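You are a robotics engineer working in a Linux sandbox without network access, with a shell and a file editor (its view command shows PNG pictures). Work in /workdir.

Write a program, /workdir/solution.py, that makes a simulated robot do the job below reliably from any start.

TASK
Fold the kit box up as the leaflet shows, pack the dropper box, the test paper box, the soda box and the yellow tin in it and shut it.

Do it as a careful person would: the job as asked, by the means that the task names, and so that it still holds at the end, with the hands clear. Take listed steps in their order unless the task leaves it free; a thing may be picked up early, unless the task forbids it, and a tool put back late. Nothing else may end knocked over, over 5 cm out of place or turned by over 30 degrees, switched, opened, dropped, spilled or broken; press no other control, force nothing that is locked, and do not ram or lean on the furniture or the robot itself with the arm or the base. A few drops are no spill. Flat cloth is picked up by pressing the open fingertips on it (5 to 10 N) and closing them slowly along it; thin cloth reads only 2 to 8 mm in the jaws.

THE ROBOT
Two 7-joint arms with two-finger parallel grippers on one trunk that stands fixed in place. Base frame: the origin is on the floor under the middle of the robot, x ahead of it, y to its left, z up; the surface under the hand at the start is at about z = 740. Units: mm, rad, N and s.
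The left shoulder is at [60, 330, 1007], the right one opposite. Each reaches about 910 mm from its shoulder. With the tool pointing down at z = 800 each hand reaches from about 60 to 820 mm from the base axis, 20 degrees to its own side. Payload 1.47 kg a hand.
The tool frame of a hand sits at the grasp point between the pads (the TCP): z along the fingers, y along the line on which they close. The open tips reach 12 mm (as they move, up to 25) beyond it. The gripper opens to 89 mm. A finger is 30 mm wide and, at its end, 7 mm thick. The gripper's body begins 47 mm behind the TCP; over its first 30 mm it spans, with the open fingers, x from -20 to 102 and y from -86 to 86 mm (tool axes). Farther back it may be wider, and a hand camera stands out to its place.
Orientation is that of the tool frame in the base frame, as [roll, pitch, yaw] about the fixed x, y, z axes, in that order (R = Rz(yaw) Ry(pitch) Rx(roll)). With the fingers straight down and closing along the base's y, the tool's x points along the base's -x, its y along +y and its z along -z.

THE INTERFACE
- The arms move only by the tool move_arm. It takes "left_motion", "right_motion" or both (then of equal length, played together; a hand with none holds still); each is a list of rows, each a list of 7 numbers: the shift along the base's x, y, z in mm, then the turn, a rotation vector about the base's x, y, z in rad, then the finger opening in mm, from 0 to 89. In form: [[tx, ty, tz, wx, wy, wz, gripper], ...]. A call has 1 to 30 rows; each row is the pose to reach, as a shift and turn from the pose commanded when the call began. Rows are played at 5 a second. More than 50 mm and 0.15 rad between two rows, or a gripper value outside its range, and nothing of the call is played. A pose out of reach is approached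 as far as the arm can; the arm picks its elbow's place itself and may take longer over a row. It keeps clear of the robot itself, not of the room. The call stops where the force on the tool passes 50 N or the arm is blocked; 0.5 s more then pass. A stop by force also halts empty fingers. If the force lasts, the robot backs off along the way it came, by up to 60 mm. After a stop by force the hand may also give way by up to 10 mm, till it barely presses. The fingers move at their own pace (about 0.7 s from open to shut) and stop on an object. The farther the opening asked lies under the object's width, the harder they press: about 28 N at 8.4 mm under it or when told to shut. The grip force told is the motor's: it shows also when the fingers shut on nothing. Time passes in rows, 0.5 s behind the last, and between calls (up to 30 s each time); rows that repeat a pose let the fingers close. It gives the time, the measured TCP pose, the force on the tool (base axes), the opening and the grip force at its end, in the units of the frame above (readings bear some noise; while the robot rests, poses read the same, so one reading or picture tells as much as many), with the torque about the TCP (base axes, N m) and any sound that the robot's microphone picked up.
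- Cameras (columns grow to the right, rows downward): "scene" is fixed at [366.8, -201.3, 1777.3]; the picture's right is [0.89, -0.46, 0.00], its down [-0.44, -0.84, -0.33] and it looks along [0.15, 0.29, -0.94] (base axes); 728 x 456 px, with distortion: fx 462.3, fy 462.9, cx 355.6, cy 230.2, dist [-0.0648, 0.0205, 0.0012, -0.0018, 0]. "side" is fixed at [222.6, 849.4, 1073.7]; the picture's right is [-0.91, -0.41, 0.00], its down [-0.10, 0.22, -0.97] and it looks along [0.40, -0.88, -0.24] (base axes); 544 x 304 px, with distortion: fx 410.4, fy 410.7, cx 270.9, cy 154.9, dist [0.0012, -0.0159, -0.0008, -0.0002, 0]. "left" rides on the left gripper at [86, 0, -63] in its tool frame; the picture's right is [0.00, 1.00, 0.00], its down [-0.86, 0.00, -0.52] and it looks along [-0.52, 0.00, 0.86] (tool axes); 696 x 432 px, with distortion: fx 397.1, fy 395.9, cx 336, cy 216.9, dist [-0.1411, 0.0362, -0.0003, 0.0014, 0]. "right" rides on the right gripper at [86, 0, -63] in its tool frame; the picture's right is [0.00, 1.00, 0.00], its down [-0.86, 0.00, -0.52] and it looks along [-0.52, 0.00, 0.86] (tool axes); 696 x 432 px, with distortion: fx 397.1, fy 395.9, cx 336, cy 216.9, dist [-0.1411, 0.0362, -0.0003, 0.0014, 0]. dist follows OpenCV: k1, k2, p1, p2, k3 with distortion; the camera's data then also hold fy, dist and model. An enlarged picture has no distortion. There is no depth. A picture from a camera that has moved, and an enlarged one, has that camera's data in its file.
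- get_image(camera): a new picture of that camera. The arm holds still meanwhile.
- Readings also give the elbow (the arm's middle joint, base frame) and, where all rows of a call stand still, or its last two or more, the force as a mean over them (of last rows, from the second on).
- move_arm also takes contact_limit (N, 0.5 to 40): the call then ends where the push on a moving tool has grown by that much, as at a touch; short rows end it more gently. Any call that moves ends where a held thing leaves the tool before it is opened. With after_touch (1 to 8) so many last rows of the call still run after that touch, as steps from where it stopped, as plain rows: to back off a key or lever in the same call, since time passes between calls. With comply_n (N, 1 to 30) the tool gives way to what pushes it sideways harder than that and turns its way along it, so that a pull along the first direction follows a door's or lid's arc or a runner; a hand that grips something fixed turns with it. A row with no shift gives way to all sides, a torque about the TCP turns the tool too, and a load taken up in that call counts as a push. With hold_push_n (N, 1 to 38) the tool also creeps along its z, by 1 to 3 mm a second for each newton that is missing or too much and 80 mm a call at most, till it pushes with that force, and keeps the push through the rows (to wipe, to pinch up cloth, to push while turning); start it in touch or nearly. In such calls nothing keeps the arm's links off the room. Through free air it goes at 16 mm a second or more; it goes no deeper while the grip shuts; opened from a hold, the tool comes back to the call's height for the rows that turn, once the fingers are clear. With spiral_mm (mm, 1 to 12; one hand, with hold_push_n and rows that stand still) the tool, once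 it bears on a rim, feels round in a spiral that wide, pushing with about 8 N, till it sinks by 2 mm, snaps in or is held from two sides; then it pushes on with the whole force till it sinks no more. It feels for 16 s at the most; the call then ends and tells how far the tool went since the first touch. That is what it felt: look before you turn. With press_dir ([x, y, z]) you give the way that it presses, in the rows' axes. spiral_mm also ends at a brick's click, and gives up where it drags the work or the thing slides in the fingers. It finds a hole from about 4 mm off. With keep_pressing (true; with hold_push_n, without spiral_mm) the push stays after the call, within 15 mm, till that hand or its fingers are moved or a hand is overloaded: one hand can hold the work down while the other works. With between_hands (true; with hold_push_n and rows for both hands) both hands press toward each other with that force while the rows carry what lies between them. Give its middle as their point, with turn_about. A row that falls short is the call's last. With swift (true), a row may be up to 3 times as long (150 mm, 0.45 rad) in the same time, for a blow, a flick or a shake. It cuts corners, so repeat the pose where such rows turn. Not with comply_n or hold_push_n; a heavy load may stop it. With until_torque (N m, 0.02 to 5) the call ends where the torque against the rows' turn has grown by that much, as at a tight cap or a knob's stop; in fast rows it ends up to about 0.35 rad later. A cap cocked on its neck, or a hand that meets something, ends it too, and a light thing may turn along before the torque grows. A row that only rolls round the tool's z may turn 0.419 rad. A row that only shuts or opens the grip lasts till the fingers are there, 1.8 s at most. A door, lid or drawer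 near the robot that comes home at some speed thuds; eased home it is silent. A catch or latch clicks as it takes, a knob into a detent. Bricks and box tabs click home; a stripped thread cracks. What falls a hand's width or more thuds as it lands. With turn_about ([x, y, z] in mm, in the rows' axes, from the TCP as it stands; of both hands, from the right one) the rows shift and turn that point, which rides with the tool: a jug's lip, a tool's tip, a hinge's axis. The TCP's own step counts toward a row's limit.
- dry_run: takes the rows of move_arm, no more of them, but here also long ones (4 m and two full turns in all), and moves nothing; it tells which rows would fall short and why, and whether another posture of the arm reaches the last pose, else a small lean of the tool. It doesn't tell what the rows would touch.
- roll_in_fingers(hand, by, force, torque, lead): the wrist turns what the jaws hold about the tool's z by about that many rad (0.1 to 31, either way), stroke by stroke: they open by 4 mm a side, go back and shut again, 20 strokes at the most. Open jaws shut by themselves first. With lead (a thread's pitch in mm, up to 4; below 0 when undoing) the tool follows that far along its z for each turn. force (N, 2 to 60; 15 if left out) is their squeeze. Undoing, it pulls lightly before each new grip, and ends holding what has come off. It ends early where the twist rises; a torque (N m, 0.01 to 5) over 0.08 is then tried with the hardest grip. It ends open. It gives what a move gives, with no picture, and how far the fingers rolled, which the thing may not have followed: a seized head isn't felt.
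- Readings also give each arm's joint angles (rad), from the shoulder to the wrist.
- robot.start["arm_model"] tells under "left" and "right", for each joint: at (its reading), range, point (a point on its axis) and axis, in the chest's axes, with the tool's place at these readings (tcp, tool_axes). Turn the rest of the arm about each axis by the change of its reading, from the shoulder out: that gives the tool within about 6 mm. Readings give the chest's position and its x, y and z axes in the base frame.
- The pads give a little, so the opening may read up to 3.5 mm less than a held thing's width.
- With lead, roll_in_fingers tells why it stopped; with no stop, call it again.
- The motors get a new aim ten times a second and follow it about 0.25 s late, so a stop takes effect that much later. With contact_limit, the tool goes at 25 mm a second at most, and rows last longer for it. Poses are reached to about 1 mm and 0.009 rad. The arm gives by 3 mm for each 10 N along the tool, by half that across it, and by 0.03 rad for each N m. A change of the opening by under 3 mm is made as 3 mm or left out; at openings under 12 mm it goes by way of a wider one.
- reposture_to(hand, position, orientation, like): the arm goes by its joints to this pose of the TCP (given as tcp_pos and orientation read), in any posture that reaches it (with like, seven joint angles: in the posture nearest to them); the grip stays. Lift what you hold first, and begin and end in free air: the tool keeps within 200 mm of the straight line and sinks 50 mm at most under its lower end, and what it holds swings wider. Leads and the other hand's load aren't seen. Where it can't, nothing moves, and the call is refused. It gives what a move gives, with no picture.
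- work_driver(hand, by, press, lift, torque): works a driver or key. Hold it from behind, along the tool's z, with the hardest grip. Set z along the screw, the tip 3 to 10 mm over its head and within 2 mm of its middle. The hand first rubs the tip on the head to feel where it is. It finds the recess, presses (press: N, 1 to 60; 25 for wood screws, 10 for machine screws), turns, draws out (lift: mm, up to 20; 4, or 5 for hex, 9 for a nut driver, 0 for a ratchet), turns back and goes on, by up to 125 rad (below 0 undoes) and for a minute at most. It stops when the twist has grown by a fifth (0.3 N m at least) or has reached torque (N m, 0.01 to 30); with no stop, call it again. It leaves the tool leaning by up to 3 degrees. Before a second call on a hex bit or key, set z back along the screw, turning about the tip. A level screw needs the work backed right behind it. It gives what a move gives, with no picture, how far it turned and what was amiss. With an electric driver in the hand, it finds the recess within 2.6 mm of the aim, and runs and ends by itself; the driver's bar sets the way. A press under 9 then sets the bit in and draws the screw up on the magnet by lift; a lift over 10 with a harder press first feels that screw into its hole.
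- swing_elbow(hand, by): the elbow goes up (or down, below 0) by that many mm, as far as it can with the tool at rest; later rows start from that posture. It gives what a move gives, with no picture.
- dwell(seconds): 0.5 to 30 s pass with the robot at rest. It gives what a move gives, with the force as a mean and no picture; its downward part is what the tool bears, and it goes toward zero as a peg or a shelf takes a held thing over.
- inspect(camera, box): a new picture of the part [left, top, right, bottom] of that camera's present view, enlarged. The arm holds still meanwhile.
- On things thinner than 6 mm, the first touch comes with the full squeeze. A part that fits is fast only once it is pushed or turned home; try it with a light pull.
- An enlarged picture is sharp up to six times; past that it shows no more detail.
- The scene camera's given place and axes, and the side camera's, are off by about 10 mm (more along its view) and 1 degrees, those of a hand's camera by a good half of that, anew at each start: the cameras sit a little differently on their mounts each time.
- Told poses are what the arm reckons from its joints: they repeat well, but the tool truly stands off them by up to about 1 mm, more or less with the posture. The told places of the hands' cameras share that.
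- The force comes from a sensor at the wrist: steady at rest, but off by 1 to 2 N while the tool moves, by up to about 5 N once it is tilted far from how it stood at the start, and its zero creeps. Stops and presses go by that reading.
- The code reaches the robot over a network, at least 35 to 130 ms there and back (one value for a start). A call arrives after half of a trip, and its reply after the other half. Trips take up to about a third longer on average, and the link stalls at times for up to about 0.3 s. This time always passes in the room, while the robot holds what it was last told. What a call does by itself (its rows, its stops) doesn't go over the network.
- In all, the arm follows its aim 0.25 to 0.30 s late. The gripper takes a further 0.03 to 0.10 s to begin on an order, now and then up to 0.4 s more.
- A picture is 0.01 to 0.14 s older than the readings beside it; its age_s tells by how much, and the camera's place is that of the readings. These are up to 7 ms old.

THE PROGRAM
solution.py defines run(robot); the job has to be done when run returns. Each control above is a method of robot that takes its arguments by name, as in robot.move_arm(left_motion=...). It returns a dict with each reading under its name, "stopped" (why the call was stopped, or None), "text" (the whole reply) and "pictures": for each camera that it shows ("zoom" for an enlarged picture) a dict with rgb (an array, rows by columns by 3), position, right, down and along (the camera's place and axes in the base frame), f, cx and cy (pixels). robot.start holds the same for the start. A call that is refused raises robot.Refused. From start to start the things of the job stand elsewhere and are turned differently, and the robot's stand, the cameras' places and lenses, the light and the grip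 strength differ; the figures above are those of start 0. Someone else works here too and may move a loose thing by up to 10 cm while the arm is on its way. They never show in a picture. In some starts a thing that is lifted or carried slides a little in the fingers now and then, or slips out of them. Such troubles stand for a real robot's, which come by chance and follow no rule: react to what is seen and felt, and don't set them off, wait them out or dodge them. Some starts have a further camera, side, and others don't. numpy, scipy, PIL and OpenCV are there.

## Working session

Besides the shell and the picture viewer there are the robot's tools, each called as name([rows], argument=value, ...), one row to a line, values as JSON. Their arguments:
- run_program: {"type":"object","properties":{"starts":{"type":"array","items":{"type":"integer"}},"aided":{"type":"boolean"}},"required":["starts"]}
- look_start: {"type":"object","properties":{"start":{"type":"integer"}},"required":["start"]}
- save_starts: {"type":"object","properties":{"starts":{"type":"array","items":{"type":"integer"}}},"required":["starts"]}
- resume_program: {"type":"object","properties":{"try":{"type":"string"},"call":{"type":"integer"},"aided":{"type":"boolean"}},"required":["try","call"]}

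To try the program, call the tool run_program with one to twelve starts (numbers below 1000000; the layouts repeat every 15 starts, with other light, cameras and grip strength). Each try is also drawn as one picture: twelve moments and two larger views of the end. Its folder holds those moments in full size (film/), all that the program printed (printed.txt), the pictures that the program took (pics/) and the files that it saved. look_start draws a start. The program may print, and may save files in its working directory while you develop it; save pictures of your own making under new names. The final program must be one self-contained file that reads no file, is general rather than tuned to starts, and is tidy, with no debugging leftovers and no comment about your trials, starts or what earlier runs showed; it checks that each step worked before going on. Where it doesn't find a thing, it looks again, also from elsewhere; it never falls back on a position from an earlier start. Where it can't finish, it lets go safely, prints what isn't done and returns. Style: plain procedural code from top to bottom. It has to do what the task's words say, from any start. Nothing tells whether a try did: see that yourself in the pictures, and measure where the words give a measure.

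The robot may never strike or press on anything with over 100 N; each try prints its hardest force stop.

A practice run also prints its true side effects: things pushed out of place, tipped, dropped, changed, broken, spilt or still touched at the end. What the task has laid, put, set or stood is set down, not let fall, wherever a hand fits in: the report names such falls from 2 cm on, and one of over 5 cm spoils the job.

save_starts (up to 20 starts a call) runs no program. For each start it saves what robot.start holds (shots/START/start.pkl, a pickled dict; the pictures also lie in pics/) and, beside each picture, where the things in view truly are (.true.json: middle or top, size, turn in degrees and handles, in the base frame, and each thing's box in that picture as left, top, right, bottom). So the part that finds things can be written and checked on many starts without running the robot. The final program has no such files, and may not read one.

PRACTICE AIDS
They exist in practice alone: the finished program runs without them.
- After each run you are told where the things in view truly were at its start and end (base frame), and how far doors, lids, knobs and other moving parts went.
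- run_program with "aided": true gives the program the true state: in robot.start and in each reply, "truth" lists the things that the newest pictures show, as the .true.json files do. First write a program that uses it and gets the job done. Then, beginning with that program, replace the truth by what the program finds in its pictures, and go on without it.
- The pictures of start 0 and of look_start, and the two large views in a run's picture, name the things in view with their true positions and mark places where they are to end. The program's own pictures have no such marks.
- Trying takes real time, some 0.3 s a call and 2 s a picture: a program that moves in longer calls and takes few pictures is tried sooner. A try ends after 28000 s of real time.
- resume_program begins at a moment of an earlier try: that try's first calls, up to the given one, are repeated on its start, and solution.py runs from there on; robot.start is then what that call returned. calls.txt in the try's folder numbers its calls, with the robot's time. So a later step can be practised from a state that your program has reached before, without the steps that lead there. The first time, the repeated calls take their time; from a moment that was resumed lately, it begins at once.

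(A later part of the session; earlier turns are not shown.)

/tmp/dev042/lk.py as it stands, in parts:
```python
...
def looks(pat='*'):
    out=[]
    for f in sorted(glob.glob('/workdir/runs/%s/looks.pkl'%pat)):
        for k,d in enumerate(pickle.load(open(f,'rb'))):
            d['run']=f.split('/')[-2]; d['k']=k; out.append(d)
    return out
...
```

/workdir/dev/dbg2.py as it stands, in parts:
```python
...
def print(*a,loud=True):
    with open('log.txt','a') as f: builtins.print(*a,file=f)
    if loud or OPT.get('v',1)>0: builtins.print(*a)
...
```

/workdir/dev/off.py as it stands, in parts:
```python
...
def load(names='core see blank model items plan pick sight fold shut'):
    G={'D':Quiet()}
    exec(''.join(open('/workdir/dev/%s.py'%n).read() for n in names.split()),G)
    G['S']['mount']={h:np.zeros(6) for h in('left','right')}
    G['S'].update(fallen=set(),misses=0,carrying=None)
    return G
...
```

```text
   #218 stopped: stopped in row 4 (left hand): the held thing left the tool; the commanded pose is now the  l[ -0.  -69.5  40.8] F[-0.8 -0.8  4.5] r[ 0.6 35.2  9.2] F[ 0.5 -2.6 26.5]
   DROP yellow tin 68 -29 -> [ 29.1 -28.4  12. ]
packing: dropped for practice
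   #456 stopped: stopped in row 12 (right hand): the held thing left the tool; the commanded pose is now th l[  42.9 -359.1  249.9] F[-0.6  0.5  1.3] r[146.4 353.1  72.2] F[ 0.5 -0.5  0. ]
packing: stopped in row 12 (right hand): the held thing left the tool; the commanded pose is now the measured one
The kit box is folded, packed and shut.

start 66: the program ran to its end; ended at 1080 s after 571 calls; force stops 0; side effects: none; picture: runs/045_start66/film.png
truly, at the start (base frame, mm): kit box middle [619.0, 163.0, 741.0], turned 145.0 degrees; dropper box middle [557.0, -244.0, 750.0], turned -110.0 degrees; kit box inside top [618.0, 161.0, 743.0], turned 145.0 degrees; test paper box middle [540.0, 363.0, 749.0], turned -152.0 degrees; soda box middle [746.0, -143.0, 750.0], turned 113.0 degrees; yellow tin middle [727.0, 409.0, 749.0], turned -132.0 degrees; kit box right side middle [533.0, 224.0, 741.0], turned to 0.0 degrees (shut 90.0, open 0.0); kit box lid flap middle [436.0, -96.0, 741.0], turned to 0.0 degrees (shut 90.0, open 0.0); kit box lid middle [494.0, -14.0, 741.0], turned to 0.0 degrees (shut 90.0, open 0.0); kit box right front ear middle [598.0, 315.0, 741.0], turned to -0.0 degrees (shut 90.0, open 0.0); kit box left lid wing middle [570.0, -72.0, 741.0], turned to 0.0 degrees (shut 90.0, open 0.0); kit box right lid wing middle [414.0, 39.0, 741.0], turned to 0.0 degrees (shut 90.0, open 0.0); kit box right back ear middle [469.0, 134.0, 741.0], turned to 0.0 degrees (shut 90.0, open 0.0); kit box back wall middle [555.0, 72.0, 741.0], turned to -0.0 degrees (shut 90.0, open 0.0); kit box left back ear middle [642.0, 12.0, 741.0], turned to 0.0 degrees (shut 90.0, open 0.0); kit box front wall middle [683.0, 253.0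, 741.0], turned to -0.0 degrees (shut 90.0, open 0.0)
truly, at the end (base frame, mm): kit box middle [507.0, 78.0, 741.0], turned 179.0 degrees; kit box inside top [507.0, 76.0, 743.0], turned 179.0 degrees; silica gel tin middle [495.0, -461.0, 746.0], turned -90.0 degrees; crucible shelf middle [610.0, -461.0, 754.0], turned -20.0 degrees; small crucible middle [510.0, -541.0, 754.0], turned -90.0 degrees; peg pot middle [610.0, 591.0, 760.0], turned -90.0 degrees; small crucible middle [510.0, -611.0, 754.0], turned -90.0 degrees; clothes peg middle [495.0, 606.0, 745.0], turned -70.0 degrees; desiccator bowl middle [660.0, -601.0, 770.0], turned -90.0 degrees; kit box wall top middle [508.0, 161.0, 790.0], turned to 88.6 degrees (shut 90.0, open 0.0); desiccator lid middle [760.0, -471.0, 765.0], turned -90.0 degrees; kit box front wall middle [508.0, 165.0, 766.0], turned to 89.4 degrees (shut 90.0, open 0.0); kit box lid flap middle [507.0, 153.0, 766.0], turned to 85.6 degrees (shut 90.0, open 0.0); lid stopper middle [780.0, -611.0, 754.0], turned 90.0 degrees; kit box lid middle [507.0, 71.0, 787.0], turned to 94.1 degrees (shut 90.0, open 0.0); kit box left side middle [588.0, 77.0, 766.0], turned to 89.5 degrees (shut 90.0, open 0.0)
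truly, parts that move: kit box right side turns from 90 (shut) to 0 (open) degrees: 0 at the start, 0 to 138.4 on the way, 89.5 at the end; kit box lid flap turns from 90 (shut) to 0 (open) degrees: 0 at the start, -0.1 to 164.1 on the way, 85.6 at the end; kit box lid turns from 90 (shut) to 0 (open) degrees: 0 at the start, -0.5 to 94.1 on the way, 94.1 at the end; kit box right front ear turns from 90 (shut) to 0 (open) degrees: -0 at the start, -8.1 to 147.3 on the way, 89.6 at the end; kit box left lid wing turns from 90 (shut) to 0 (open) degrees: 0 at the start, 0 to 155 on the way, 90.7 at the end; kit box right lid wing turns from 90 (shut) to 0 (open) degrees: 0 at the start, 0 to 151.7 on the way, 89.4 at the end; kit box right back ear turns from 90 (shut) to 0 (open) degrees: 0 at the start, -8.1 to 153 on the way, 89.6 at the end; kit box back wall turns from 90 (shut) to 0 (open) degrees: -0 at the start, -0.2 to 90.5 on the way, 87.5 at the end
   #242 stopped: stopped in row 5 (left hand): the held thing left the tool; the commanded pose is now the  l[ -0.8 -77.   14.4] F[-0.8  2.4  2.1] r[-2.  34.8  9.3] F[-0.1 -1.8 27.7]
   #246 stopped: stopped in row 5 (left hand): the held thing left the tool; the commanded pose is now the  l[  0.1 -78.9  16.8] F[0.9 2.7 1.1] r[-2.  34.7  9.3] F[ 0.1 -1.8 27.7]
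   #423 stopped: stopped in row 17 (right hand): the held thing left the tool; the commanded pose is now th l[  30.6 -347.1  250.2] F[0.8 0.2 1.9] r[118.6  38.9  72.2] F[ 0.6 -0.9  0.2]
packing: stopped in row 17 (right hand): the held thing left the tool; the commanded pose is now the measured one
The kit box is folded, packed and shut.

start 68: the program ran to its end; ended at 1192 s after 640 calls; force stops 0; side effects: none; picture: runs/045_start68/film.png
truly, at the start (base frame, mm): kit box middle [624.0, 86.0, 741.0], turned 173.0 degrees; dropper box middle [537.0, -295.0, 750.0], turned 165.0 degrees; kit box inside top [624.0, 85.0, 743.0], turned 173.0 degrees; test paper box middle [466.0, 352.0, 749.0], turned -124.0 degrees; soda box middle [634.0, -310.0, 750.0], turned 110.0 degrees; yellow tin middle [727.0, 358.0, 749.0], turned 151.0 degrees; kit box right lid wing middle [502.0, -119.0, 741.0], turned to 0.0 degrees (shut 90.0, open 0.0); kit box right back ear middle [506.0, -10.0, 741.0], turned to 0.0 degrees (shut 90.0, open 0.0); kit box lid middle [597.0, -128.0, 741.0], turned to 0.0 degrees (shut 90.0, open 0.0); kit box lid flap middle [584.0, -228.0, 741.0], turned to 0.0 degrees (shut 90.0, open 0.0); kit box back wall middle [610.0, -24.0, 741.0], turned to -0.0 degrees (shut 90.0, open 0.0); kit box right side middle [520.0, 100.0, 741.0], turned to 0.0 degrees (shut 90.0, open 0.0); kit box right front ear middle [534.0, 211.0, 741.0], turned to -0.0 degrees (shut 90.0, open 0.0); kit box left lid wing middle [691.0, -144.0, 741.0], turned to 0.0 degrees (shut 90.0, open 0.0); kit box left back ear middle [715.0, -37.0, 741.0], turned to 0.0 degrees (shut 90.0, open 0.0); kit box front wall middle [639.0, 196.0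, 741.0], turned to -0.0 degrees (shut 90.0, open 0.0)
truly, at the end (base frame, mm): kit box middle [509.0, 82.0, 741.0], turned 178.0 degrees; kit box inside top [509.0, 81.0, 743.0], turned 178.0 degrees; silica gel tin middle [495.0, -511.0, 746.0], turned -90.0 degrees; crucible shelf middle [610.0, -511.0, 754.0], turned -20.0 degrees; peg pot middle [610.0, 541.0, 760.0], turned -90.0 degrees; clothes peg middle [495.0, 556.0, 745.0], turned -70.0 degrees; small crucible middle [510.0, -591.0, 754.0], turned -90.0 degrees; kit box wall top middle [511.0, 166.0, 789.0], turned to 91.6 degrees (shut 90.0, open 0.0); kit box front wall middle [511.0, 169.0, 766.0], turned to 89.4 degrees (shut 90.0, open 0.0); small crucible middle [510.0, -661.0, 754.0], turned -90.0 degrees; desiccator lid middle [760.0, -521.0, 765.0], turned -90.0 degrees; kit box inner wall middle [511.0, 162.0, 766.0], turned to 87.5 degrees (shut 90.0, open 0.0); desiccator bowl middle [660.0, -651.0, 770.0], turned -90.0 degrees; kit box lid flap middle [511.0, 157.0, 765.0], turned to 85.5 degrees (shut 90.0, open 0.0); kit box lid middle [509.0, 75.0, 787.0], turned to 94.2 degrees (shut 90.0, open 0.0); kit box left side middle [590.0, 80.0, 766.0], turned to 89.5 degrees (shut 90.0, open 0.0)
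truly, parts that move: kit box right lid wing turns from 90 (shut) to 0 (open) degrees: 0 at the start, 0 to 152.7 on the way, 89.8 at the end; kit box right back ear turns from 90 (shut) to 0 (open) degrees: 0 at the start, -8.6 to 152.8 on the way, 89.4 at the end; kit box lid turns from 90 (shut) to 0 (open) degrees: 0 at the start, -0.6 to 94.2 on the way, 94.2 at the end; kit box lid flap turns from 90 (shut) to 0 (open) degrees: 0 at the start, -0.1 to 161.2 on the way, 85.5 at the end; kit box back wall turns from 90 (shut) to 0 (open) degrees: -0 at the start, -0.2 to 90.5 on the way, 87.5 at the end; kit box right side turns from 90 (shut) to 0 (open) degrees: 0 at the start, -0.2 to 138.7 on the way, 89.5 at the end; kit box right front ear turns from 90 (shut) to 0 (open) degrees: -0 at the start, -8.7 to 147.5 on the way, 89.6 at the end; kit box left lid wing turns from 90 (shut) to 0 (open) degrees: 0 at the start, 0 to 155.7 on the way, 91.1 at the end
   DROP dropper box 81 -10 -> [64.  -8.1 43. ]
packing: dropped for practice
The kit box is folded, packed and shut.

start 70: the program ran to its end; ended at 1044 s after 567 calls; force stops 0; side effects: none; picture: runs/045_start70/film.png
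truly, at the start (base frame, mm): kit box middle [631.0, 80.0, 741.0], turned 176.0 degrees; dropper box middle [567.0, -316.0, 750.0], turned 64.0 degrees; kit box inside top [630.0, 79.0, 743.0], turned 176.0 degrees; test paper box middle [649.0, 391.0, 749.0], turned -147.0 degrees; soda box middle [752.0, -283.0, 750.0], turned -51.0 degrees; yellow tin middle [791.0, 293.0, 749.0], turned -157.0 degrees; kit box right front ear middle [534.0, 200.0, 741.0], turned to -0.0 degrees (shut 90.0, open 0.0); kit box right lid wing middle [519.0, -131.0, 741.0], turned to 0.0 degrees (shut 90.0, open 0.0); kit box right side middle [525.0, 88.0, 741.0], turned to -0.0 degrees (shut 90.0, open 0.0); kit box front wall middle [639.0, 191.0, 741.0], turned to -0.0 degrees (shut 90.0, open 0.0); kit box wall top middle [641.0, 218.0, 741.0], turned to -0.0 degrees (shut 90.0, open 0.0); kit box lid flap middle [607.0, -236.0, 741.0], turned to 0.0 degrees (shut 90.0, open 0.0); kit box inner wall middle [643.0, 245.0, 741.0], turned to 0.0 degrees (shut 90.0, open 0.0); kit box right back ear middle [517.0, -22.0, 741.0], turned to 0.0 degrees (shut 90.0, open 0.0); kit box lid middle [614.0, -135.0, 741.0], turned to 0.0 degrees (shut 90.0, open 0.0); kit box back wall middle [622.0, -30.0, 741.0], turned to -0.0 degrees (shut 90.0, open 0.0)
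truly, at the end (base frame, mm): kit box middle [592.0, 71.0, 741.0], turned 178.0 degrees; kit box inside top [592.0, 70.0, 743.0], turned 178.0 degrees; clothes peg middle [595.0, 506.0, 745.0], turned -70.0 degrees; peg pot middle [710.0, 491.0, 760.0], turned -90.0 degrees; crucible shelf middle [710.0, -561.0, 754.0], turned -20.0 degrees; kit box wall top middle [594.0, 155.0, 790.0], turned to 86.9 degrees (shut 90.0, open 0.0); kit box front wall middle [594.0, 158.0, 766.0], turned to 89.4 degrees (shut 90.0, open 0.0); kit box inner wall middle [594.0, 151.0, 766.0], turned to 92.2 degrees (shut 90.0, open 0.0); kit box lid flap middle [594.0, 146.0, 766.0], turned to 85.7 degrees (shut 90.0, open 0.0); kit box lid middle [592.0, 64.0, 787.0], turned to 94.0 degrees (shut 90.0, open 0.0); kit box right side middle [510.0, 73.0, 766.0], turned to 89.5 degrees (shut 90.0, open 0.0); kit box right lid wing middle [514.0, 69.0, 769.0], turned to 89.1 degrees (shut 90.0, open 0.0); desiccator bowl middle [760.0, -701.0, 770.0], turned -90.0 degrees; desiccator lid middle [860.0, -571.0, 765.0], turned -90.0 degrees; kit box left side middle [673.0, 69.0, 766.0], turned to 89.5 degrees (shut 90.0, open 0.0); kit box left lid wing middle [668.0, 65.0, 769.0], turned to 91.3 degrees (shut 90.0, open 0.0)
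truly, parts that move: kit box right front ear turns from 90 (shut) to 0 (open) degrees: -0 at the start, -8.1 to 146.6 on the way, 89.6 at the end; kit box right lid wing turns from 90 (shut) to 0 (open) degrees: 0 at the start, -2.4 to 151.3 on the way, 89.1 at the end; kit box right side turns from 90 (shut) to 0 (open) degrees: -0 at the start, -1.7 to 138.4 on the way, 89.5 at the end; kit box front wall turns from 90 (shut) to 0 (open) degrees: -0 at the start, -0.1 to 89.9 on the way, 89.4 at the end; kit box wall top turns from 90 (shut) to 0 (open) degrees: -0 at the start, -0.1 to 94 on the way, 86.9 at the end; kit box lid flap turns from 90 (shut) to 0 (open) degrees: 0 at the start, -0.1 to 162 on the way, 85.7 at the end; kit box inner wall turns from 90 (shut) to 0 (open) degrees: 0 at the start, -0.4 to 109.2 on the way, 92.2 at the end; kit box right back ear turns from 90 (shut) to 0 (open) degrees: 0 at the start, -8.1 to 153.2 on the way, 89.6 at the end
   DROP dropper box 57 15 -> [50.8 17.9 39. ]
packing: dropped for practice
The kit box is folded, packed and shut.

start 71: the program ran to its end; ended at 1573 s after 836 calls; force stops 0; side effects: none; picture: runs/045_start71/film.png
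truly, at the start (base frame, mm): kit box middle [658.0, 4.0, 741.0], turned 168.0 degrees; dropper box middle [502.0, -376.0, 750.0], turned -86.0 degrees; kit box inside top [657.0, 3.0, 743.0], turned 168.0 degrees; test paper box middle [544.0, 243.0, 749.0], turned 103.0 degrees; soda box middle [774.0, -345.0, 750.0], turned 92.0 degrees; yellow tin middle [759.0, 277.0, 749.0], turned -109.0 degrees; kit box right front ear middle [578.0, 136.0, 741.0], turned to -0.0 degrees (shut 90.0, open 0.0); kit box inner wall middle [692.0, 166.0, 741.0], turned to 0.0 degrees (shut 90.0, open 0.0); kit box wall top middle [686.0, 139.0, 741.0], turned to -0.0 degrees (shut 90.0, open 0.0); kit box front wall middle [681.0, 113.0, 741.0], turned to -0.0 degrees (shut 90.0, open 0.0); kit box right lid wing middle [518.0, -191.0, 741.0], turned to 0.0 degrees (shut 90.0, open 0.0); kit box right side middle [554.0, 26.0, 741.0], turned to 0.0 degrees (shut 90.0, open 0.0); kit box right back ear middle [532.0, -82.0, 741.0], turned to 0.0 degrees (shut 90.0, open 0.0); kit box lid flap middle [592.0, -306.0, 741.0], turned to 0.0 degrees (shut 90.0, open 0.0); kit box lid middle [613.0, -207.0, 741.0], turned to 0.0 degrees (shut 90.0, open 0.0); peg pot middle [660.0, 491.0, 760.0], turned -90.0 degrees
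truly, at the end (base frame, mm): kit box middle [580.0, 72.0, 741.0], turned 177.0 degrees; dropper box middle [555.0, 139.0, 758.0], turned 179.0 degrees; kit box inside top [580.0, 70.0, 743.0], turned 177.0 degrees; test paper box middle [545.0, 324.0, 749.0], turned 180.0 degrees; soda box middle [774.0, -345.0, 750.0], turned 92.0 degrees; yellow tin middle [759.0, 277.0, 749.0], turned -109.0 degrees; kit box lid flap middle [566.0, -187.0, 884.0], turned to 49.8 degrees (shut 90.0, open 0.0); clothes peg middle [545.0, 506.0, 745.0], turned -70.0 degrees; peg pot middle [660.0, 491.0, 760.0], turned -90.0 degrees; silica gel tin middle [545.0, -561.0, 746.0], turned -90.0 degrees; crucible shelf middle [660.0, -561.0, 754.0], turned -20.0 degrees; small crucible middle [560.0, -641.0, 754.0], turned -90.0 degrees; kit box wall top middle [584.0, 155.0, 790.0], turned to 86.9 degrees (shut 90.0, open 0.0); kit box right front ear middle [532.0, 158.0, 766.0], turned to 89.6 degrees (shut 90.0, open 0.0); kit box lid middle [570.0, -119.0, 818.0], turned to -1.0 degrees (shut 90.0, open 0.0); kit box front wall middle [584.0, 159.0, 766.0], turned to 89.4 degrees (shut 90.0, open 0.0)
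truly, parts that move: kit box right front ear turns from 90 (shut) to 0 (open) degrees: -0 at the start, -7.4 to 145.6 on the way, 89.6 at the end; kit box inner wall turns from 90 (shut) to 0 (open) degrees: 0 at the start, 0 to 109 on the way, 92.3 at the end; kit box wall top turns from 90 (shut) to 0 (open) degrees: -0 at the start, -0 to 97.7 on the way, 86.9 at the end; kit box front wall turns from 90 (shut) to 0 (open) degrees: -0 at the start, -0.1 to 90.5 on the way, 89.4 at the end; kit box right lid wing turns from 90 (shut) to 0 (open) degrees: 0 at the start, -0.3 to 151.1 on the way, 89.1 at the end; kit box right side turns from 90 (shut) to 0 (open) degrees: 0 at the start, -0.2 to 138.1 on the way, 89 at the end; kit box right back ear turns from 90 (shut) to 0 (open) degrees: 0 at the start, -7.4 to 153.7 on the way, 90 at the end; kit box lid flap turns from 90 (shut) to 0 (open) degrees: 0 at the start, -0.1 to 162.6 on the way, 49.8 at the end
   #259 stopped: stopped in row 4 (left hand): the held thing left the tool; the commanded pose is now the  l[  0.2 -69.4  41.2] F[ 0.8 -1.   3.6] r[-0.6 37.5  8.9] F[-0.7  0.3 26.1]
   #263 stopped: stopped in row 5 (left hand): the held thing left the tool; the commanded pose is now the  l[  0.3 -78.2  13.4] F[0.4 1.4 2.1] r[-0.6 37.5  8.9] F[-0.9  0.4 26.2]
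   #267 stopped: stopped in row 5 (left hand): the held thing left the tool; the commanded pose is now the  l[  0.  -80.   16.8] F[-0.9  2.2  1.6] r[-0.7 37.4  8.9] F[-0.9  0.2 26.8]
   DROP dropper box -13 -81 -> [-29.8 -57.5  18. ]
packing: dropped for practice
packing: a finger lands beside the dropper box too soon
packing: a finger lands beside the dropper box too soon
packing: a finger lands beside the dropper box too soon
packing: a finger lands beside the dropper box too soon
packing: a finger lands beside the dropper box too soon
packing: a finger lands beside the dropper box too soon
packing: a finger lands beside the dropper box too soon
packing: a finger lands beside the dropper box too soon
packing: a finger lands beside the dropper box too soon
packing: a finger lands beside the dropper box too soon
packing: a finger lands beside the dropper box too soon
packing: a finger lands beside the dropper box too soon
Not done: packing did not work.

start 73: the program ran to its end; ended at 913 s after 500 calls; force stops 0; side effects: none; picture: runs/045_start73/film.png
truly, at the start (base frame, mm): kit box middle [596.0, 74.0, 741.0], turned -167.0 degrees; dropper box middle [636.0, -329.0, 750.0], turned 43.0 degrees; kit box inside top [596.0, 73.0, 743.0], turned -167.0 degrees; test paper box middle [683.0, 360.0, 749.0], turned 41.0 degrees; soda box middle [745.0, -355.0, 750.0], turned -161.0 degrees; yellow tin middle [693.0, 281.0, 749.0], turned 84.0 degrees; kit box right front ear middle [468.0, 161.0, 741.0], turned to -0.0 degrees (shut 90.0, open 0.0); kit box right lid wing middle [551.0, -161.0, 741.0], turned to 0.0 degrees (shut 90.0, open 0.0); kit box inner wall middle [560.0, 236.0, 741.0], turned to 0.0 degrees (shut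 90.0, open 0.0); kit box wall top middle [565.0, 209.0, 741.0], turned to -0.0 degrees (shut 90.0, open 0.0); kit box front wall middle [571.0, 183.0, 741.0], turned to -0.0 degrees (shut 90.0, open 0.0); kit box right back ear middle [517.0, -56.0, 741.0], turned to 0.0 degrees (shut 90.0, open 0.0); kit box right side middle [493.0, 51.0, 741.0], turned to 0.0 degrees (shut 90.0, open 0.0); kit box lid middle [643.0, -137.0, 741.0], turned to 0.0 degrees (shut 90.0, open 0.0); kit box back wall middle [620.0, -34.0, 741.0], turned to -0.0 degrees (shut 90.0, open 0.0); kit box lid flap middle [665.0, -235.0, 741.0], turned to 0.0 degrees (shut 90.0, open 0.0)
truly, at the end (base frame, mm): kit box middle [498.0, 75.0, 741.0], turned -179.0 degrees; kit box inside top [498.0, 74.0, 743.0], turned -179.0 degrees; peg pot middle [610.0, 491.0, 760.0], turned -90.0 degrees; clothes peg middle [495.0, 506.0, 745.0], turned -70.0 degrees; silica gel tin middle [495.0, -561.0, 746.0], turned -90.0 degrees; crucible shelf middle [610.0, -561.0, 754.0], turned -20.0 degrees; small crucible middle [510.0, -641.0, 754.0], turned -90.0 degrees; kit box wall top middle [496.0, 159.0, 789.0], turned to 91.0 degrees (shut 90.0, open 0.0); kit box front wall middle [496.0, 162.0, 766.0], turned to 89.4 degrees (shut 90.0, open 0.0); kit box inner wall middle [496.0, 155.0, 766.0], turned to 88.2 degrees (shut 90.0, open 0.0); kit box lid flap middle [496.0, 151.0, 766.0], turned to 85.9 degrees (shut 90.0, open 0.0); desiccator lid middle [760.0, -571.0, 765.0], turned -90.0 degrees; small crucible middle [510.0, -711.0, 754.0], turned -90.0 degrees; desiccator bowl middle [660.0, -701.0, 770.0], turned -90.0 degrees; kit box lid middle [498.0, 68.0, 788.0], turned to 93.7 degrees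 (shut 90.0, open 0.0); kit box left side middle [580.0, 77.0, 766.0], turned to 89.4 degrees (shut 90.0, open 0.0)
truly, parts that move: kit box right front ear turns from 90 (shut) to 0 (open) degrees: -0 at the start, -7.3 to 144.6 on the way, 89.6 at the end; kit box right lid wing turns from 90 (shut) to 0 (open) degrees: 0 at the start, -0.1 to 151.2 on the way, 89 at the end; kit box inner wall turns from 90 (shut) to 0 (open) degrees: 0 at the start, 0 to 109.5 on the way, 88.2 at the end; kit box wall top turns from 90 (shut) to 0 (open) degrees: -0 at the start, -0 to 97.5 on the way, 91 at the end; kit box front wall turns from 90 (shut) to 0 (open) degrees: -0 at the start, -0.2 to 90 on the way, 89.4 at the end; kit box right back ear turns from 90 (shut) to 0 (open) degrees: 0 at the start, -7.3 to 154 on the way, 89.4 at the end; kit box right side turns from 90 (shut) to 0 (open) degrees: 0 at the start, -0.1 to 138 on the way, 89.4 at the end; kit box lid turns from 90 (shut) to 0 (open) degrees: 0 at the start, -0.5 to 93.7 on the way, 93.7 at the end
   #378 stopped: stopped in row 3 (left hand): the held thing left the tool; the commanded pose is now the  l[ 199.9 -202.3   72. ] F[-0.   0.6 -1.2] r[ 27.3 494.1 250.2] F[0.8 0.1 0.1]
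packing: stopped in row 3 (left hand): the held thing left the tool; the commanded pose is now the measured one
The kit box is folded, packed and shut.

start 74: the program ran to its end; ended at 1121 s after 598 calls; force stops 0; side effects: none; picture: runs/045_start74/film.png
truly, at the start (base frame, mm): kit box middle [604.0, -87.0, 741.0], turned -157.0 degrees; dropper box middle [485.0, -305.0, 750.0], turned -64.0 degrees; kit box inside top [605.0, -89.0, 743.0], turned -157.0 degrees; test paper box middle [683.0, 257.0, 749.0], turned -74.0 degrees; soda box middle [525.0, -402.0, 750.0], turned -53.0 degrees; yellow tin middle [736.0, 138.0, 749.0], turned -19.0 degrees; kit box inner wall middle [540.0, 65.0, 741.0], turned to 0.0 degrees (shut 90.0, open 0.0); kit box wall top middle [550.0, 40.0, 741.0], turned to -0.0 degrees (shut 90.0, open 0.0); kit box right front ear middle [463.0, -25.0, 741.0], turned to -0.0 degrees (shut 90.0, open 0.0); kit box front wall middle [561.0, 15.0, 741.0], turned to -0.0 degrees (shut 90.0, open 0.0); kit box left front ear middle [657.0, 57.0, 741.0], turned to -0.0 degrees (shut 90.0, open 0.0); kit box right back ear middle [550.0, -230.0, 741.0], turned to 0.0 degrees (shut 90.0, open 0.0); kit box right side middle [507.0, -129.0, 741.0], turned to 0.0 degrees (shut 90.0, open 0.0); kit box right lid wing middle [602.0, -327.0, 741.0], turned to 0.0 degrees (shut 90.0, open 0.0); kit box left side middle [701.0, -46.0, 741.0], turned to 0.0 degrees (shut 90.0, open 0.0); kit box back wall middle [647.0, -189.0, 741.0], turned to -0.0 degrees (shut 90.0, open 0.0)
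truly, at the end (base frame, mm): kit box middle [492.0, 76.0, 741.0], turned -178.0 degrees; kit box inside top [492.0, 74.0, 743.0], turned -178.0 degrees; peg pot middle [610.0, 441.0, 760.0], turned -90.0 degrees; clothes peg middle [495.0, 456.0, 745.0], turned -70.0 degrees; silica gel tin middle [495.0, -611.0, 746.0], turned -90.0 degrees; kit box wall top middle [489.0, 159.0, 789.0], turned to 93.3 degrees (shut 90.0, open 0.0); kit box front wall middle [488.0, 162.0, 766.0], turned to 89.4 degrees (shut 90.0, open 0.0); kit box inner wall middle [489.0, 155.0, 765.0], turned to 85.9 degrees (shut 90.0, open 0.0); kit box lid flap middle [489.0, 151.0, 765.0], turned to 85.6 degrees (shut 90.0, open 0.0); desiccator lid middle [760.0, -621.0, 765.0], turned -90.0 degrees; kit box lid middle [492.0, 68.0, 787.0], turned to 94.1 degrees (shut 90.0, open 0.0); kit box left side middle [574.0, 79.0, 766.0], turned to 89.6 degrees (shut 90.0, open 0.0); kit box left lid wing middle [569.0, 74.0, 769.0], turned to 91.0 degrees (shut 90.0, open 0.0); desiccator bowl middle [660.0, -751.0, 770.0], turned -90.0 degrees; kit box right side middle [411.0, 72.0, 766.0], turned to 89.6 degrees (shut 90.0, open 0.0); kit box right lid wing middle [415.0, 68.0, 769.0], turned to 89.4 degrees (shut 90.0, open 0.0)
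truly, parts that move: kit box inner wall turns from 90 (shut) to 0 (open) degrees: 0 at the start, -0.1 to 109.8 on the way, 85.9 at the end; kit box wall top turns from 90 (shut) to 0 (open) degrees: -0 at the start, -0 to 97.9 on the way, 93.3 at the end; kit box right front ear turns from 90 (shut) to 0 (open) degrees: -0 at the start, -9.8 to 147.2 on the way, 89.6 at the end; kit box front wall turns from 90 (shut) to 0 (open) degrees: -0 at the start, -0.1 to 90.7 on the way, 89.4 at the end; kit box left front ear turns from 90 (shut) to 0 (open) degrees: -0 at the start, -4.6 to 149.6 on the way, 89.6 at the end; kit box right back ear turns from 90 (shut) to 0 (open) degrees: 0 at the start, -9.8 to 151.6 on the way, 89.4 at the end; kit box right side turns from 90 (shut) to 0 (open) degrees: 0 at the start, -0.1 to 139.2 on the way, 89.6 at the end; kit box right lid wing turns from 90 (shut) to 0 (open) degrees: 0 at the start, -0.1 to 152 on the way, 89.4 at the end
bringing the blank into reach: the dropper box is not in the jaws
   #290 stopped: stopped in row 4 (left hand): the held thing left the tool; the commanded pose is now the  l[ -0.4 -70.4  43. ] F[-0.4 -1.7  5.2] r[ 0.2 35.6  9. ] F[ 0.7 -2.5 26.2]
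   #450 stopped: stopped in row 18 (right hand): the held thing left the tool; the commanded pose is now th l[  63.9 -345.4  249.7] F[ 0.4 -0.2 -0.2] r[116.9  44.5  72.2] F[-0.1 -0.8  0.7]
packing: stopped in row 18 (right hand): the held thing left the tool; the commanded pose is now the measured one
The kit box is folded, packed and shut.
```

```bash
cd /workdir/runs; for d in 045_*; do echo -n "$d: "; python3 - <<EOF
import pickle,sys
L=pickle.load(open('$d/looks.pkl','rb'))
A={}
for l in L:
    if l['what']=='folding a front ear' and 'B' not in A: A['B']=[round(A.get(('side',s),0)) for s in (1,-1)]
    if l['what']=='raising the back wall':
        print(A['B'],{k[0]+'-+'[k[1]>0]:round(v) for k,v in {**A,**l['angles']}.items() if k[0] in ('back ear',)}, end=' ')
        break
    A.update(l['angles'])
EOF
grep -A1 -E "^   up " $d/log.txt | tr -s ' ' | tr '\n' ' ' | sed 's/w[0-9.]* / /g' | cut -c1-150;  done; for s in 61 71; do echo "=== $s"; awk '/^== 15 /{p=1} p' 045_start$s/log.txt | grep -vE "route|twisted" | sed 's/ err \[.*\] -\?[0-9]*$//' | cut -c1-150 | head -44; done
```

```text
045_start45: [76, 76] {'back ear+': 90, 'back ear-': 89}  up r[ -1.2 41.7 227.5] F[-1.5 0.8 0.1]  l[ -0.5 -78. 51.7] F[ 2.1 1.6 22.1]   #413 up [494. 80.6 181.6] wall to=90 inner w=88 back wa=90 lid=11 flap=
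045_start54: [75, 77] {'back ear+': 89, 'back ear-': 90}  up l[ -0.8 43. 227.4] F[1.4 0.3 0.7]  r[ -0.7 -77.8 51.6] F[ 1.7 2.6 21.1]   #381 up [ 549.8 -115.2 0.7] wall to=90 inner w=88 back wa=90 lid=11 flap
045_start61: [74, 76] {'back ear+': 90, 'back ear-': 90}  up l[ -1. 42.2 227.3] F[0.5 1.4 0.9]  r[ -0.3 -78. 50.5] F[ 0.9 0.6 21.6]   #362 up [505.8 -76.2 0. ] wall to=92 inner w=87 back wa=90 lid=12 flap=8 
045_start62: [75, 75] {'back ear+': 89, 'back ear-': 91}  up r[ -0.9 42.4 227.4] F[-2.3 1.2 0.9]  l[ -0.5 -78.3 51.7] F[ 0.9 1.9 22.1]   #344 up [454.4 24. 180.9] wall to=90 inner w=88 back wa=90 lid=11 flap
045_start63: [74, 74] {'back ear+': 88, 'back ear-': 90}  up l[ -1.2 43.5 227.2] F[ 0.9 -0. 1.5]  r[ -0.1 -77.6 51.8] F[ 0.8 1.6 22.8]   #355 up [503.8 -65.2 1.3] wall to=92 inner w=86 back wa=90 lid=11 flap
045_start65: [74, 77] {'back ear+': 90, 'back ear-': 88}  up r[ -0.2 42.6 226.8] F[-2.1 0.8 1.3]  l[ -1.1 -78.1 51.6] F[ 0.8 2.7 21.5]   #350 up [497.7 59.1 179.9] wall to=91 inner w=87 lid=11 flap=9 
045_start66: [74, 76] {'back ear+': 88, 'back ear-': 90}  up r[ -0.3 42.6 227.5] F[0. 0.2 0.9]  l[ -0.4 -77.7 52.3] F[ 2.4 1.7 21.6]   #395 up [507.8 73.6 178.8] wall to=86 inner w=92 back wa=90 lid=11 flap=
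045_start68: [74, 76] {'back ear+': 89, 'back ear-': 90}  up r[ -0. 41.8 227.2] F[-2. 2.1 0.1]  l[ -0.5 -77.2 51.6] F[ 1. 1.7 21.1]   #434 up [506.2 77.8 178. ] wall to=91 inner w=88 back wa=90 lid=12 flap=8
045_start70: [73, 75] {'back ear-': 90, 'back ear+': 89}  up r[ -1.9 44. 227.1] F[1.9 0.9 1.1]  l[ -0.7 -77.1 52.7] F[ 1.8 0.4 21.6]   #352 up [589.6 70.2 177.8] wall to=84 inner w=95 back wa=90 lid=12 flap=
045_start71: [73, 75] {'back ear+': 90, 'back ear-': 90}  up r[ -0.9 43.3 227.9] F[0. 1. 0.4]  l[ -0.6 -77.6 51.7] F[ 0.8 0.8 21.1]   #390 up [548.2 76.4 179.4] wall to=86 inner w=93 back wa=90 lid=11 flap=9
045_start73: [75, 75] {'back ear+': 89, 'back ear-': 90}  up r[ -1. 41.9 227. ] F[-1.5 0.9 0.9]  l[ -0.1 -77.8 51.5] F[ 3.6 3.2 21.1]   #333 up [498.6 73.8 180.9] wall to=88 inner w=90 back wa=90 lid=12 flap
045_start74: [74, 76] {'back ear+': 89, 'back ear-': 89}  up r[ -1. 42.3 227.2] F[ 0.4 1.4 -0.6]  l[ -0.5 -77.5 51.4] F[ 0.1 1.9 23.3]   #423 up [491. 72.6 181.6] wall to=92 inner w=87 back wa=90 lid=11 flap
=== 61
== 15 #374 t=735 packing
   #378 [504.5 -75.8  -0.5] sc570 1s |
   see dropper box right 46 0.9 [ 712.  -163.9]
   grip dropper box 29.5 6.0 [0. 0.] False [207.6 -86.8   4.4]
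   #387 stopped: stopped in row 8 (right hand): the held thing left the tool; the commanded pose is now the l[ 31.1 495.6 249. ] F[ 0.2  0.4 -0.1] r[-
packing: stopped in row 8 (right hand): the held thing left the tool; the commanded pose is now the measured one
   #395 [504.7 -75.8  -0.4] sc509 1s |
   see dropper box right 46 0.75 [ 579.2 -116.9]
   see dropper box right 356 0.81 [563.2 -84.4]
   see dropper box right 78 0.8 [ 581.4 -110.8]
   see dropper box right 8 0.76 [550.3 -82.9]
   see dropper box right 276 0.8 [581.2 -75.6]
   see dropper box right 64 0.55 [560.3 -99.9]
   see dropper box right 82 0.7 [ 577.5 -110. ]
   see dropper box above 0 0.76 [577.5 -84.9]
   nudge True [73.6 -8.1 71.8] [-39.9  -2.8] [85. 30. 20.]
   grip dropper box 22.9 37.84 [0. 0.] False [73.1 -8.5 41.6]
   park dropper box [ 35.6 688.  -84.   88. ]
   put dropper box True [183.8  -6.9  41.3] 37.84 22.3
   #436 [504.7 -75.8  -0.4] sc37 1s | err [-112.7   -3.4    1.3] back wa=34 flap=49
   #436 MISREAD [-112.7   -3.4    1.3]
packing: the box is not seen where it was
   #444 [615.7 -70.8  -1.6] sc1128 4s |
   #449 [616.5 -71.4  -1.1] sc496 1s |
   see dropper box top 0 0.93 [684.8 -92.9]
   see dropper box right 90 0.93 [685.3 -95.3]
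   see dropper box above 0 0.94 [685.2 -93.5]
   nudge True [ 69.2 -21.1  40.3] [-33.9  21.2] [85. 20. 30.]
   grip dropper box 83.5 22 [ 0. -0.] False [ 63.  -20.5  20.9]
   park dropper box [207.8 472.  268.  135. ]
   put dropper box True [-151.4  336.    20.3] 22 83.5
   #474 [617.5 -71.4  -0.8] sc521 1s |
   see dropper box left -45 0.88 [475.4 263.9]
   grip dropper box 20.0 16.0 [0. 0.] False [-147.1  333.5   16.1]
   #485 stopped: stopped in row 11 (left hand): the held thing left the tool; the commanded pose is now the l[149.1 315.3  91.7] F[0.2 0.3 0.1] r[ -72
packing: stopped in row 11 (left hand): the held thing left the tool; the commanded pose is now the measured one
   #494 [616.9 -71.4  -0.7] sc505 1s |
   see dropper box left 44 0.74 [740.2 273.8]
   see dropper box left 342 0.92 [738.8 276.4]
   grip dropper box 19.6 16.0 [0. 0.] False [117.4 349.1  15.4]
   put dropper box True [-24.7  35.3  18.4] 16.0 19.6
   #518 [617.3 -71.8  -0.5] sc502 1s |
   see dropper box top 0 0.94 [592.8 -35.3]
   see yellow tin left 0 0.91 [730.3 426.5]
=== 71
== 15 #402 t=777 packing
   #406 [548.   76.6 180.2] sc765 1s |
   see dropper box right 92 0.94 [ 502.9 -376. ]
   grip dropper box 29.6 6.0 [-0.  0.] False [-46.1 453.    5.4]
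   DROP dropper box -13 -81 -> [-29.8 -57.5  18. ]
packing: dropped for practice
   #432 [548.   76.6 180.2] sc779 1s |
   see dropper box top 0 0.92 [518.4 136.2]
   see dropper box left 356 0.91 [516.3 135.4]
   see dropper box above 0 0.93 [518.1 135.4]
   nudge True [-28.7 -58.9  32.6] [ 33.2 -22.4] [85. 20. 30.]
packing: a finger lands beside the dropper box too soon
   #451 [548.   84.6 179.7] sc725 2s |
   see dropper box top 0 0.92 [518.9 144.6]
   see dropper box left 356 0.91 [516.6 144.1]
   see dropper box above 0 0.93 [518.1 144.2]
   nudge True [-30.  -59.3  32.6] [ 33.2 -22.4] [85. 20. 30.]
   #465 [554.   81.  179.2] sc761 2s |
   see dropper box top 0 0.93 [526.3 142.7]
   see dropper box left 356 0.9 [524.1 142. ]
   see dropper box above 0 0.92 [525.6 142.1]
   nudge True [-29.3 -60.9  32.4] [ 33.9 -21.2] [85. 20. 30.]
packing: a finger lands beside the dropper box too soon
   #484 [554.6  81.  179.2] sc777 1s |
   see dropper box top 0 0.92 [526.6 142.7]
   see dropper box left 356 0.9 [524.3 141.9]
   see dropper box above 0 0.93 [525.9 142.2]
   nudge True [-30.3 -60.7  32.7] [ 33.9 -21.2] [85. 20. 30.]
   #498 [560.   78.6 178.4] sc705 2s |
   see dropper box top 0 0.92 [532.8 141.4]
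   see dropper box left 358 0.91 [530.8 140.7]
   see dropper box above 0 0.94 [532.5 140.9]
   nudge True [-28.7 -61.7  32.4] [ 33.9 -21.2] [85. 20. 30.]
packing: a finger lands beside the dropper box too soon
   #517 [561.   78.2 178.7] sc770 1s |
   see dropper box top 0 0.93 [533.6 141.2]
   see dropper box left 358 0.91 [531.3 140.6]
   see dropper box above 0 0.93 [533.1 140.7]
   nudge True [-29.4 -62.   32.5] [ 33.9 -21.2] [85. 20. 30.]
   #531 [565.4  76.6 178.3] sc781 1s |
   see dropper box top 0 0.93 [538.8 140.7]
   see dropper box left 0 0.92 [536.7 140.3]
   see dropper box above 0 0.93 [538.7 140.4]
   nudge True [-27.8 -62.5  32.5] [ 20.  -34.6] [85. 20. 30.]
```

```bash
cd /workdir; ls; ls dev; wc -l dev/*.py | tail -40; ls runs | tail -20
```

```text
dev
pics
runs
shots
solution.py
start0
v
bak040
bak042
bak043
bak044
blank.py
build.py
core.py
dbg.py
dbg2.py
e1.py
e2.py
e3.py
e4.py
e5.py
ed.py
fold.py
fold_028.py
geo.py
gm.py
items.py
kin.py
km.py
km2.py
km3.py
lay.py
lib0.py
lk.py
mock.py
model.py
mont.py
mounts.pkl
off.py
ov.py
ov2.py
pick.py
plan.py
rect.py
res.py
res2.py
s1.py
see.py
shut.py
sight.py
smoke.py
t1.py
t10.py
t11.py
t12.py
t2.py
t3.py
t4.py
t5.py
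t6.py
t7.py
t8.py
t9.py
tb.py
tc.py
tf.py
tfb.py
th.py
tm.py
top.py
v1.py
v2.py
v3.py
v4.py
v5.py
v6.py
v7.py
x1.py
x2.py
x3.py
   270 dev/pick.py
   143 dev/plan.py
    24 dev/rect.py
    22 dev/res.py
    20 dev/res2.py
    34 dev/s1.py
    98 dev/see.py
   212 dev/shut.py
    49 dev/sight.py
    31 dev/smoke.py
    13 dev/t1.py
    14 dev/t10.py
    12 dev/t11.py
    15 dev/t12.py
    13 dev/t2.py
    23 dev/t3.py
    20 dev/t4.py
    40 dev/t5.py
    25 dev/t6.py
    21 dev/t7.py
     5 dev/t8.py
     8 dev/t9.py
    22 dev/tb.py
    23 dev/tc.py
    39 dev/tf.py
    15 dev/tfb.py
     6 dev/th.py
    24 dev/tm.py
    25 dev/top.py
     9 dev/v1.py
    17 dev/v2.py
    10 dev/v3.py
     7 dev/v4.py
    18 dev/v5.py
     9 dev/v6.py
    13 dev/v7.py
    27 dev/x1.py
    33 dev/x2.py
    13 dev/x3.py
  3398 total
044_start46
044_start47
044_start48
044_start49
044_start53
044_start54
044_start55
044_start57
045_start45
045_start54
045_start61
045_start62
045_start63
045_start65
045_start66
045_start68
045_start70
045_start71
045_start73
045_start74
```

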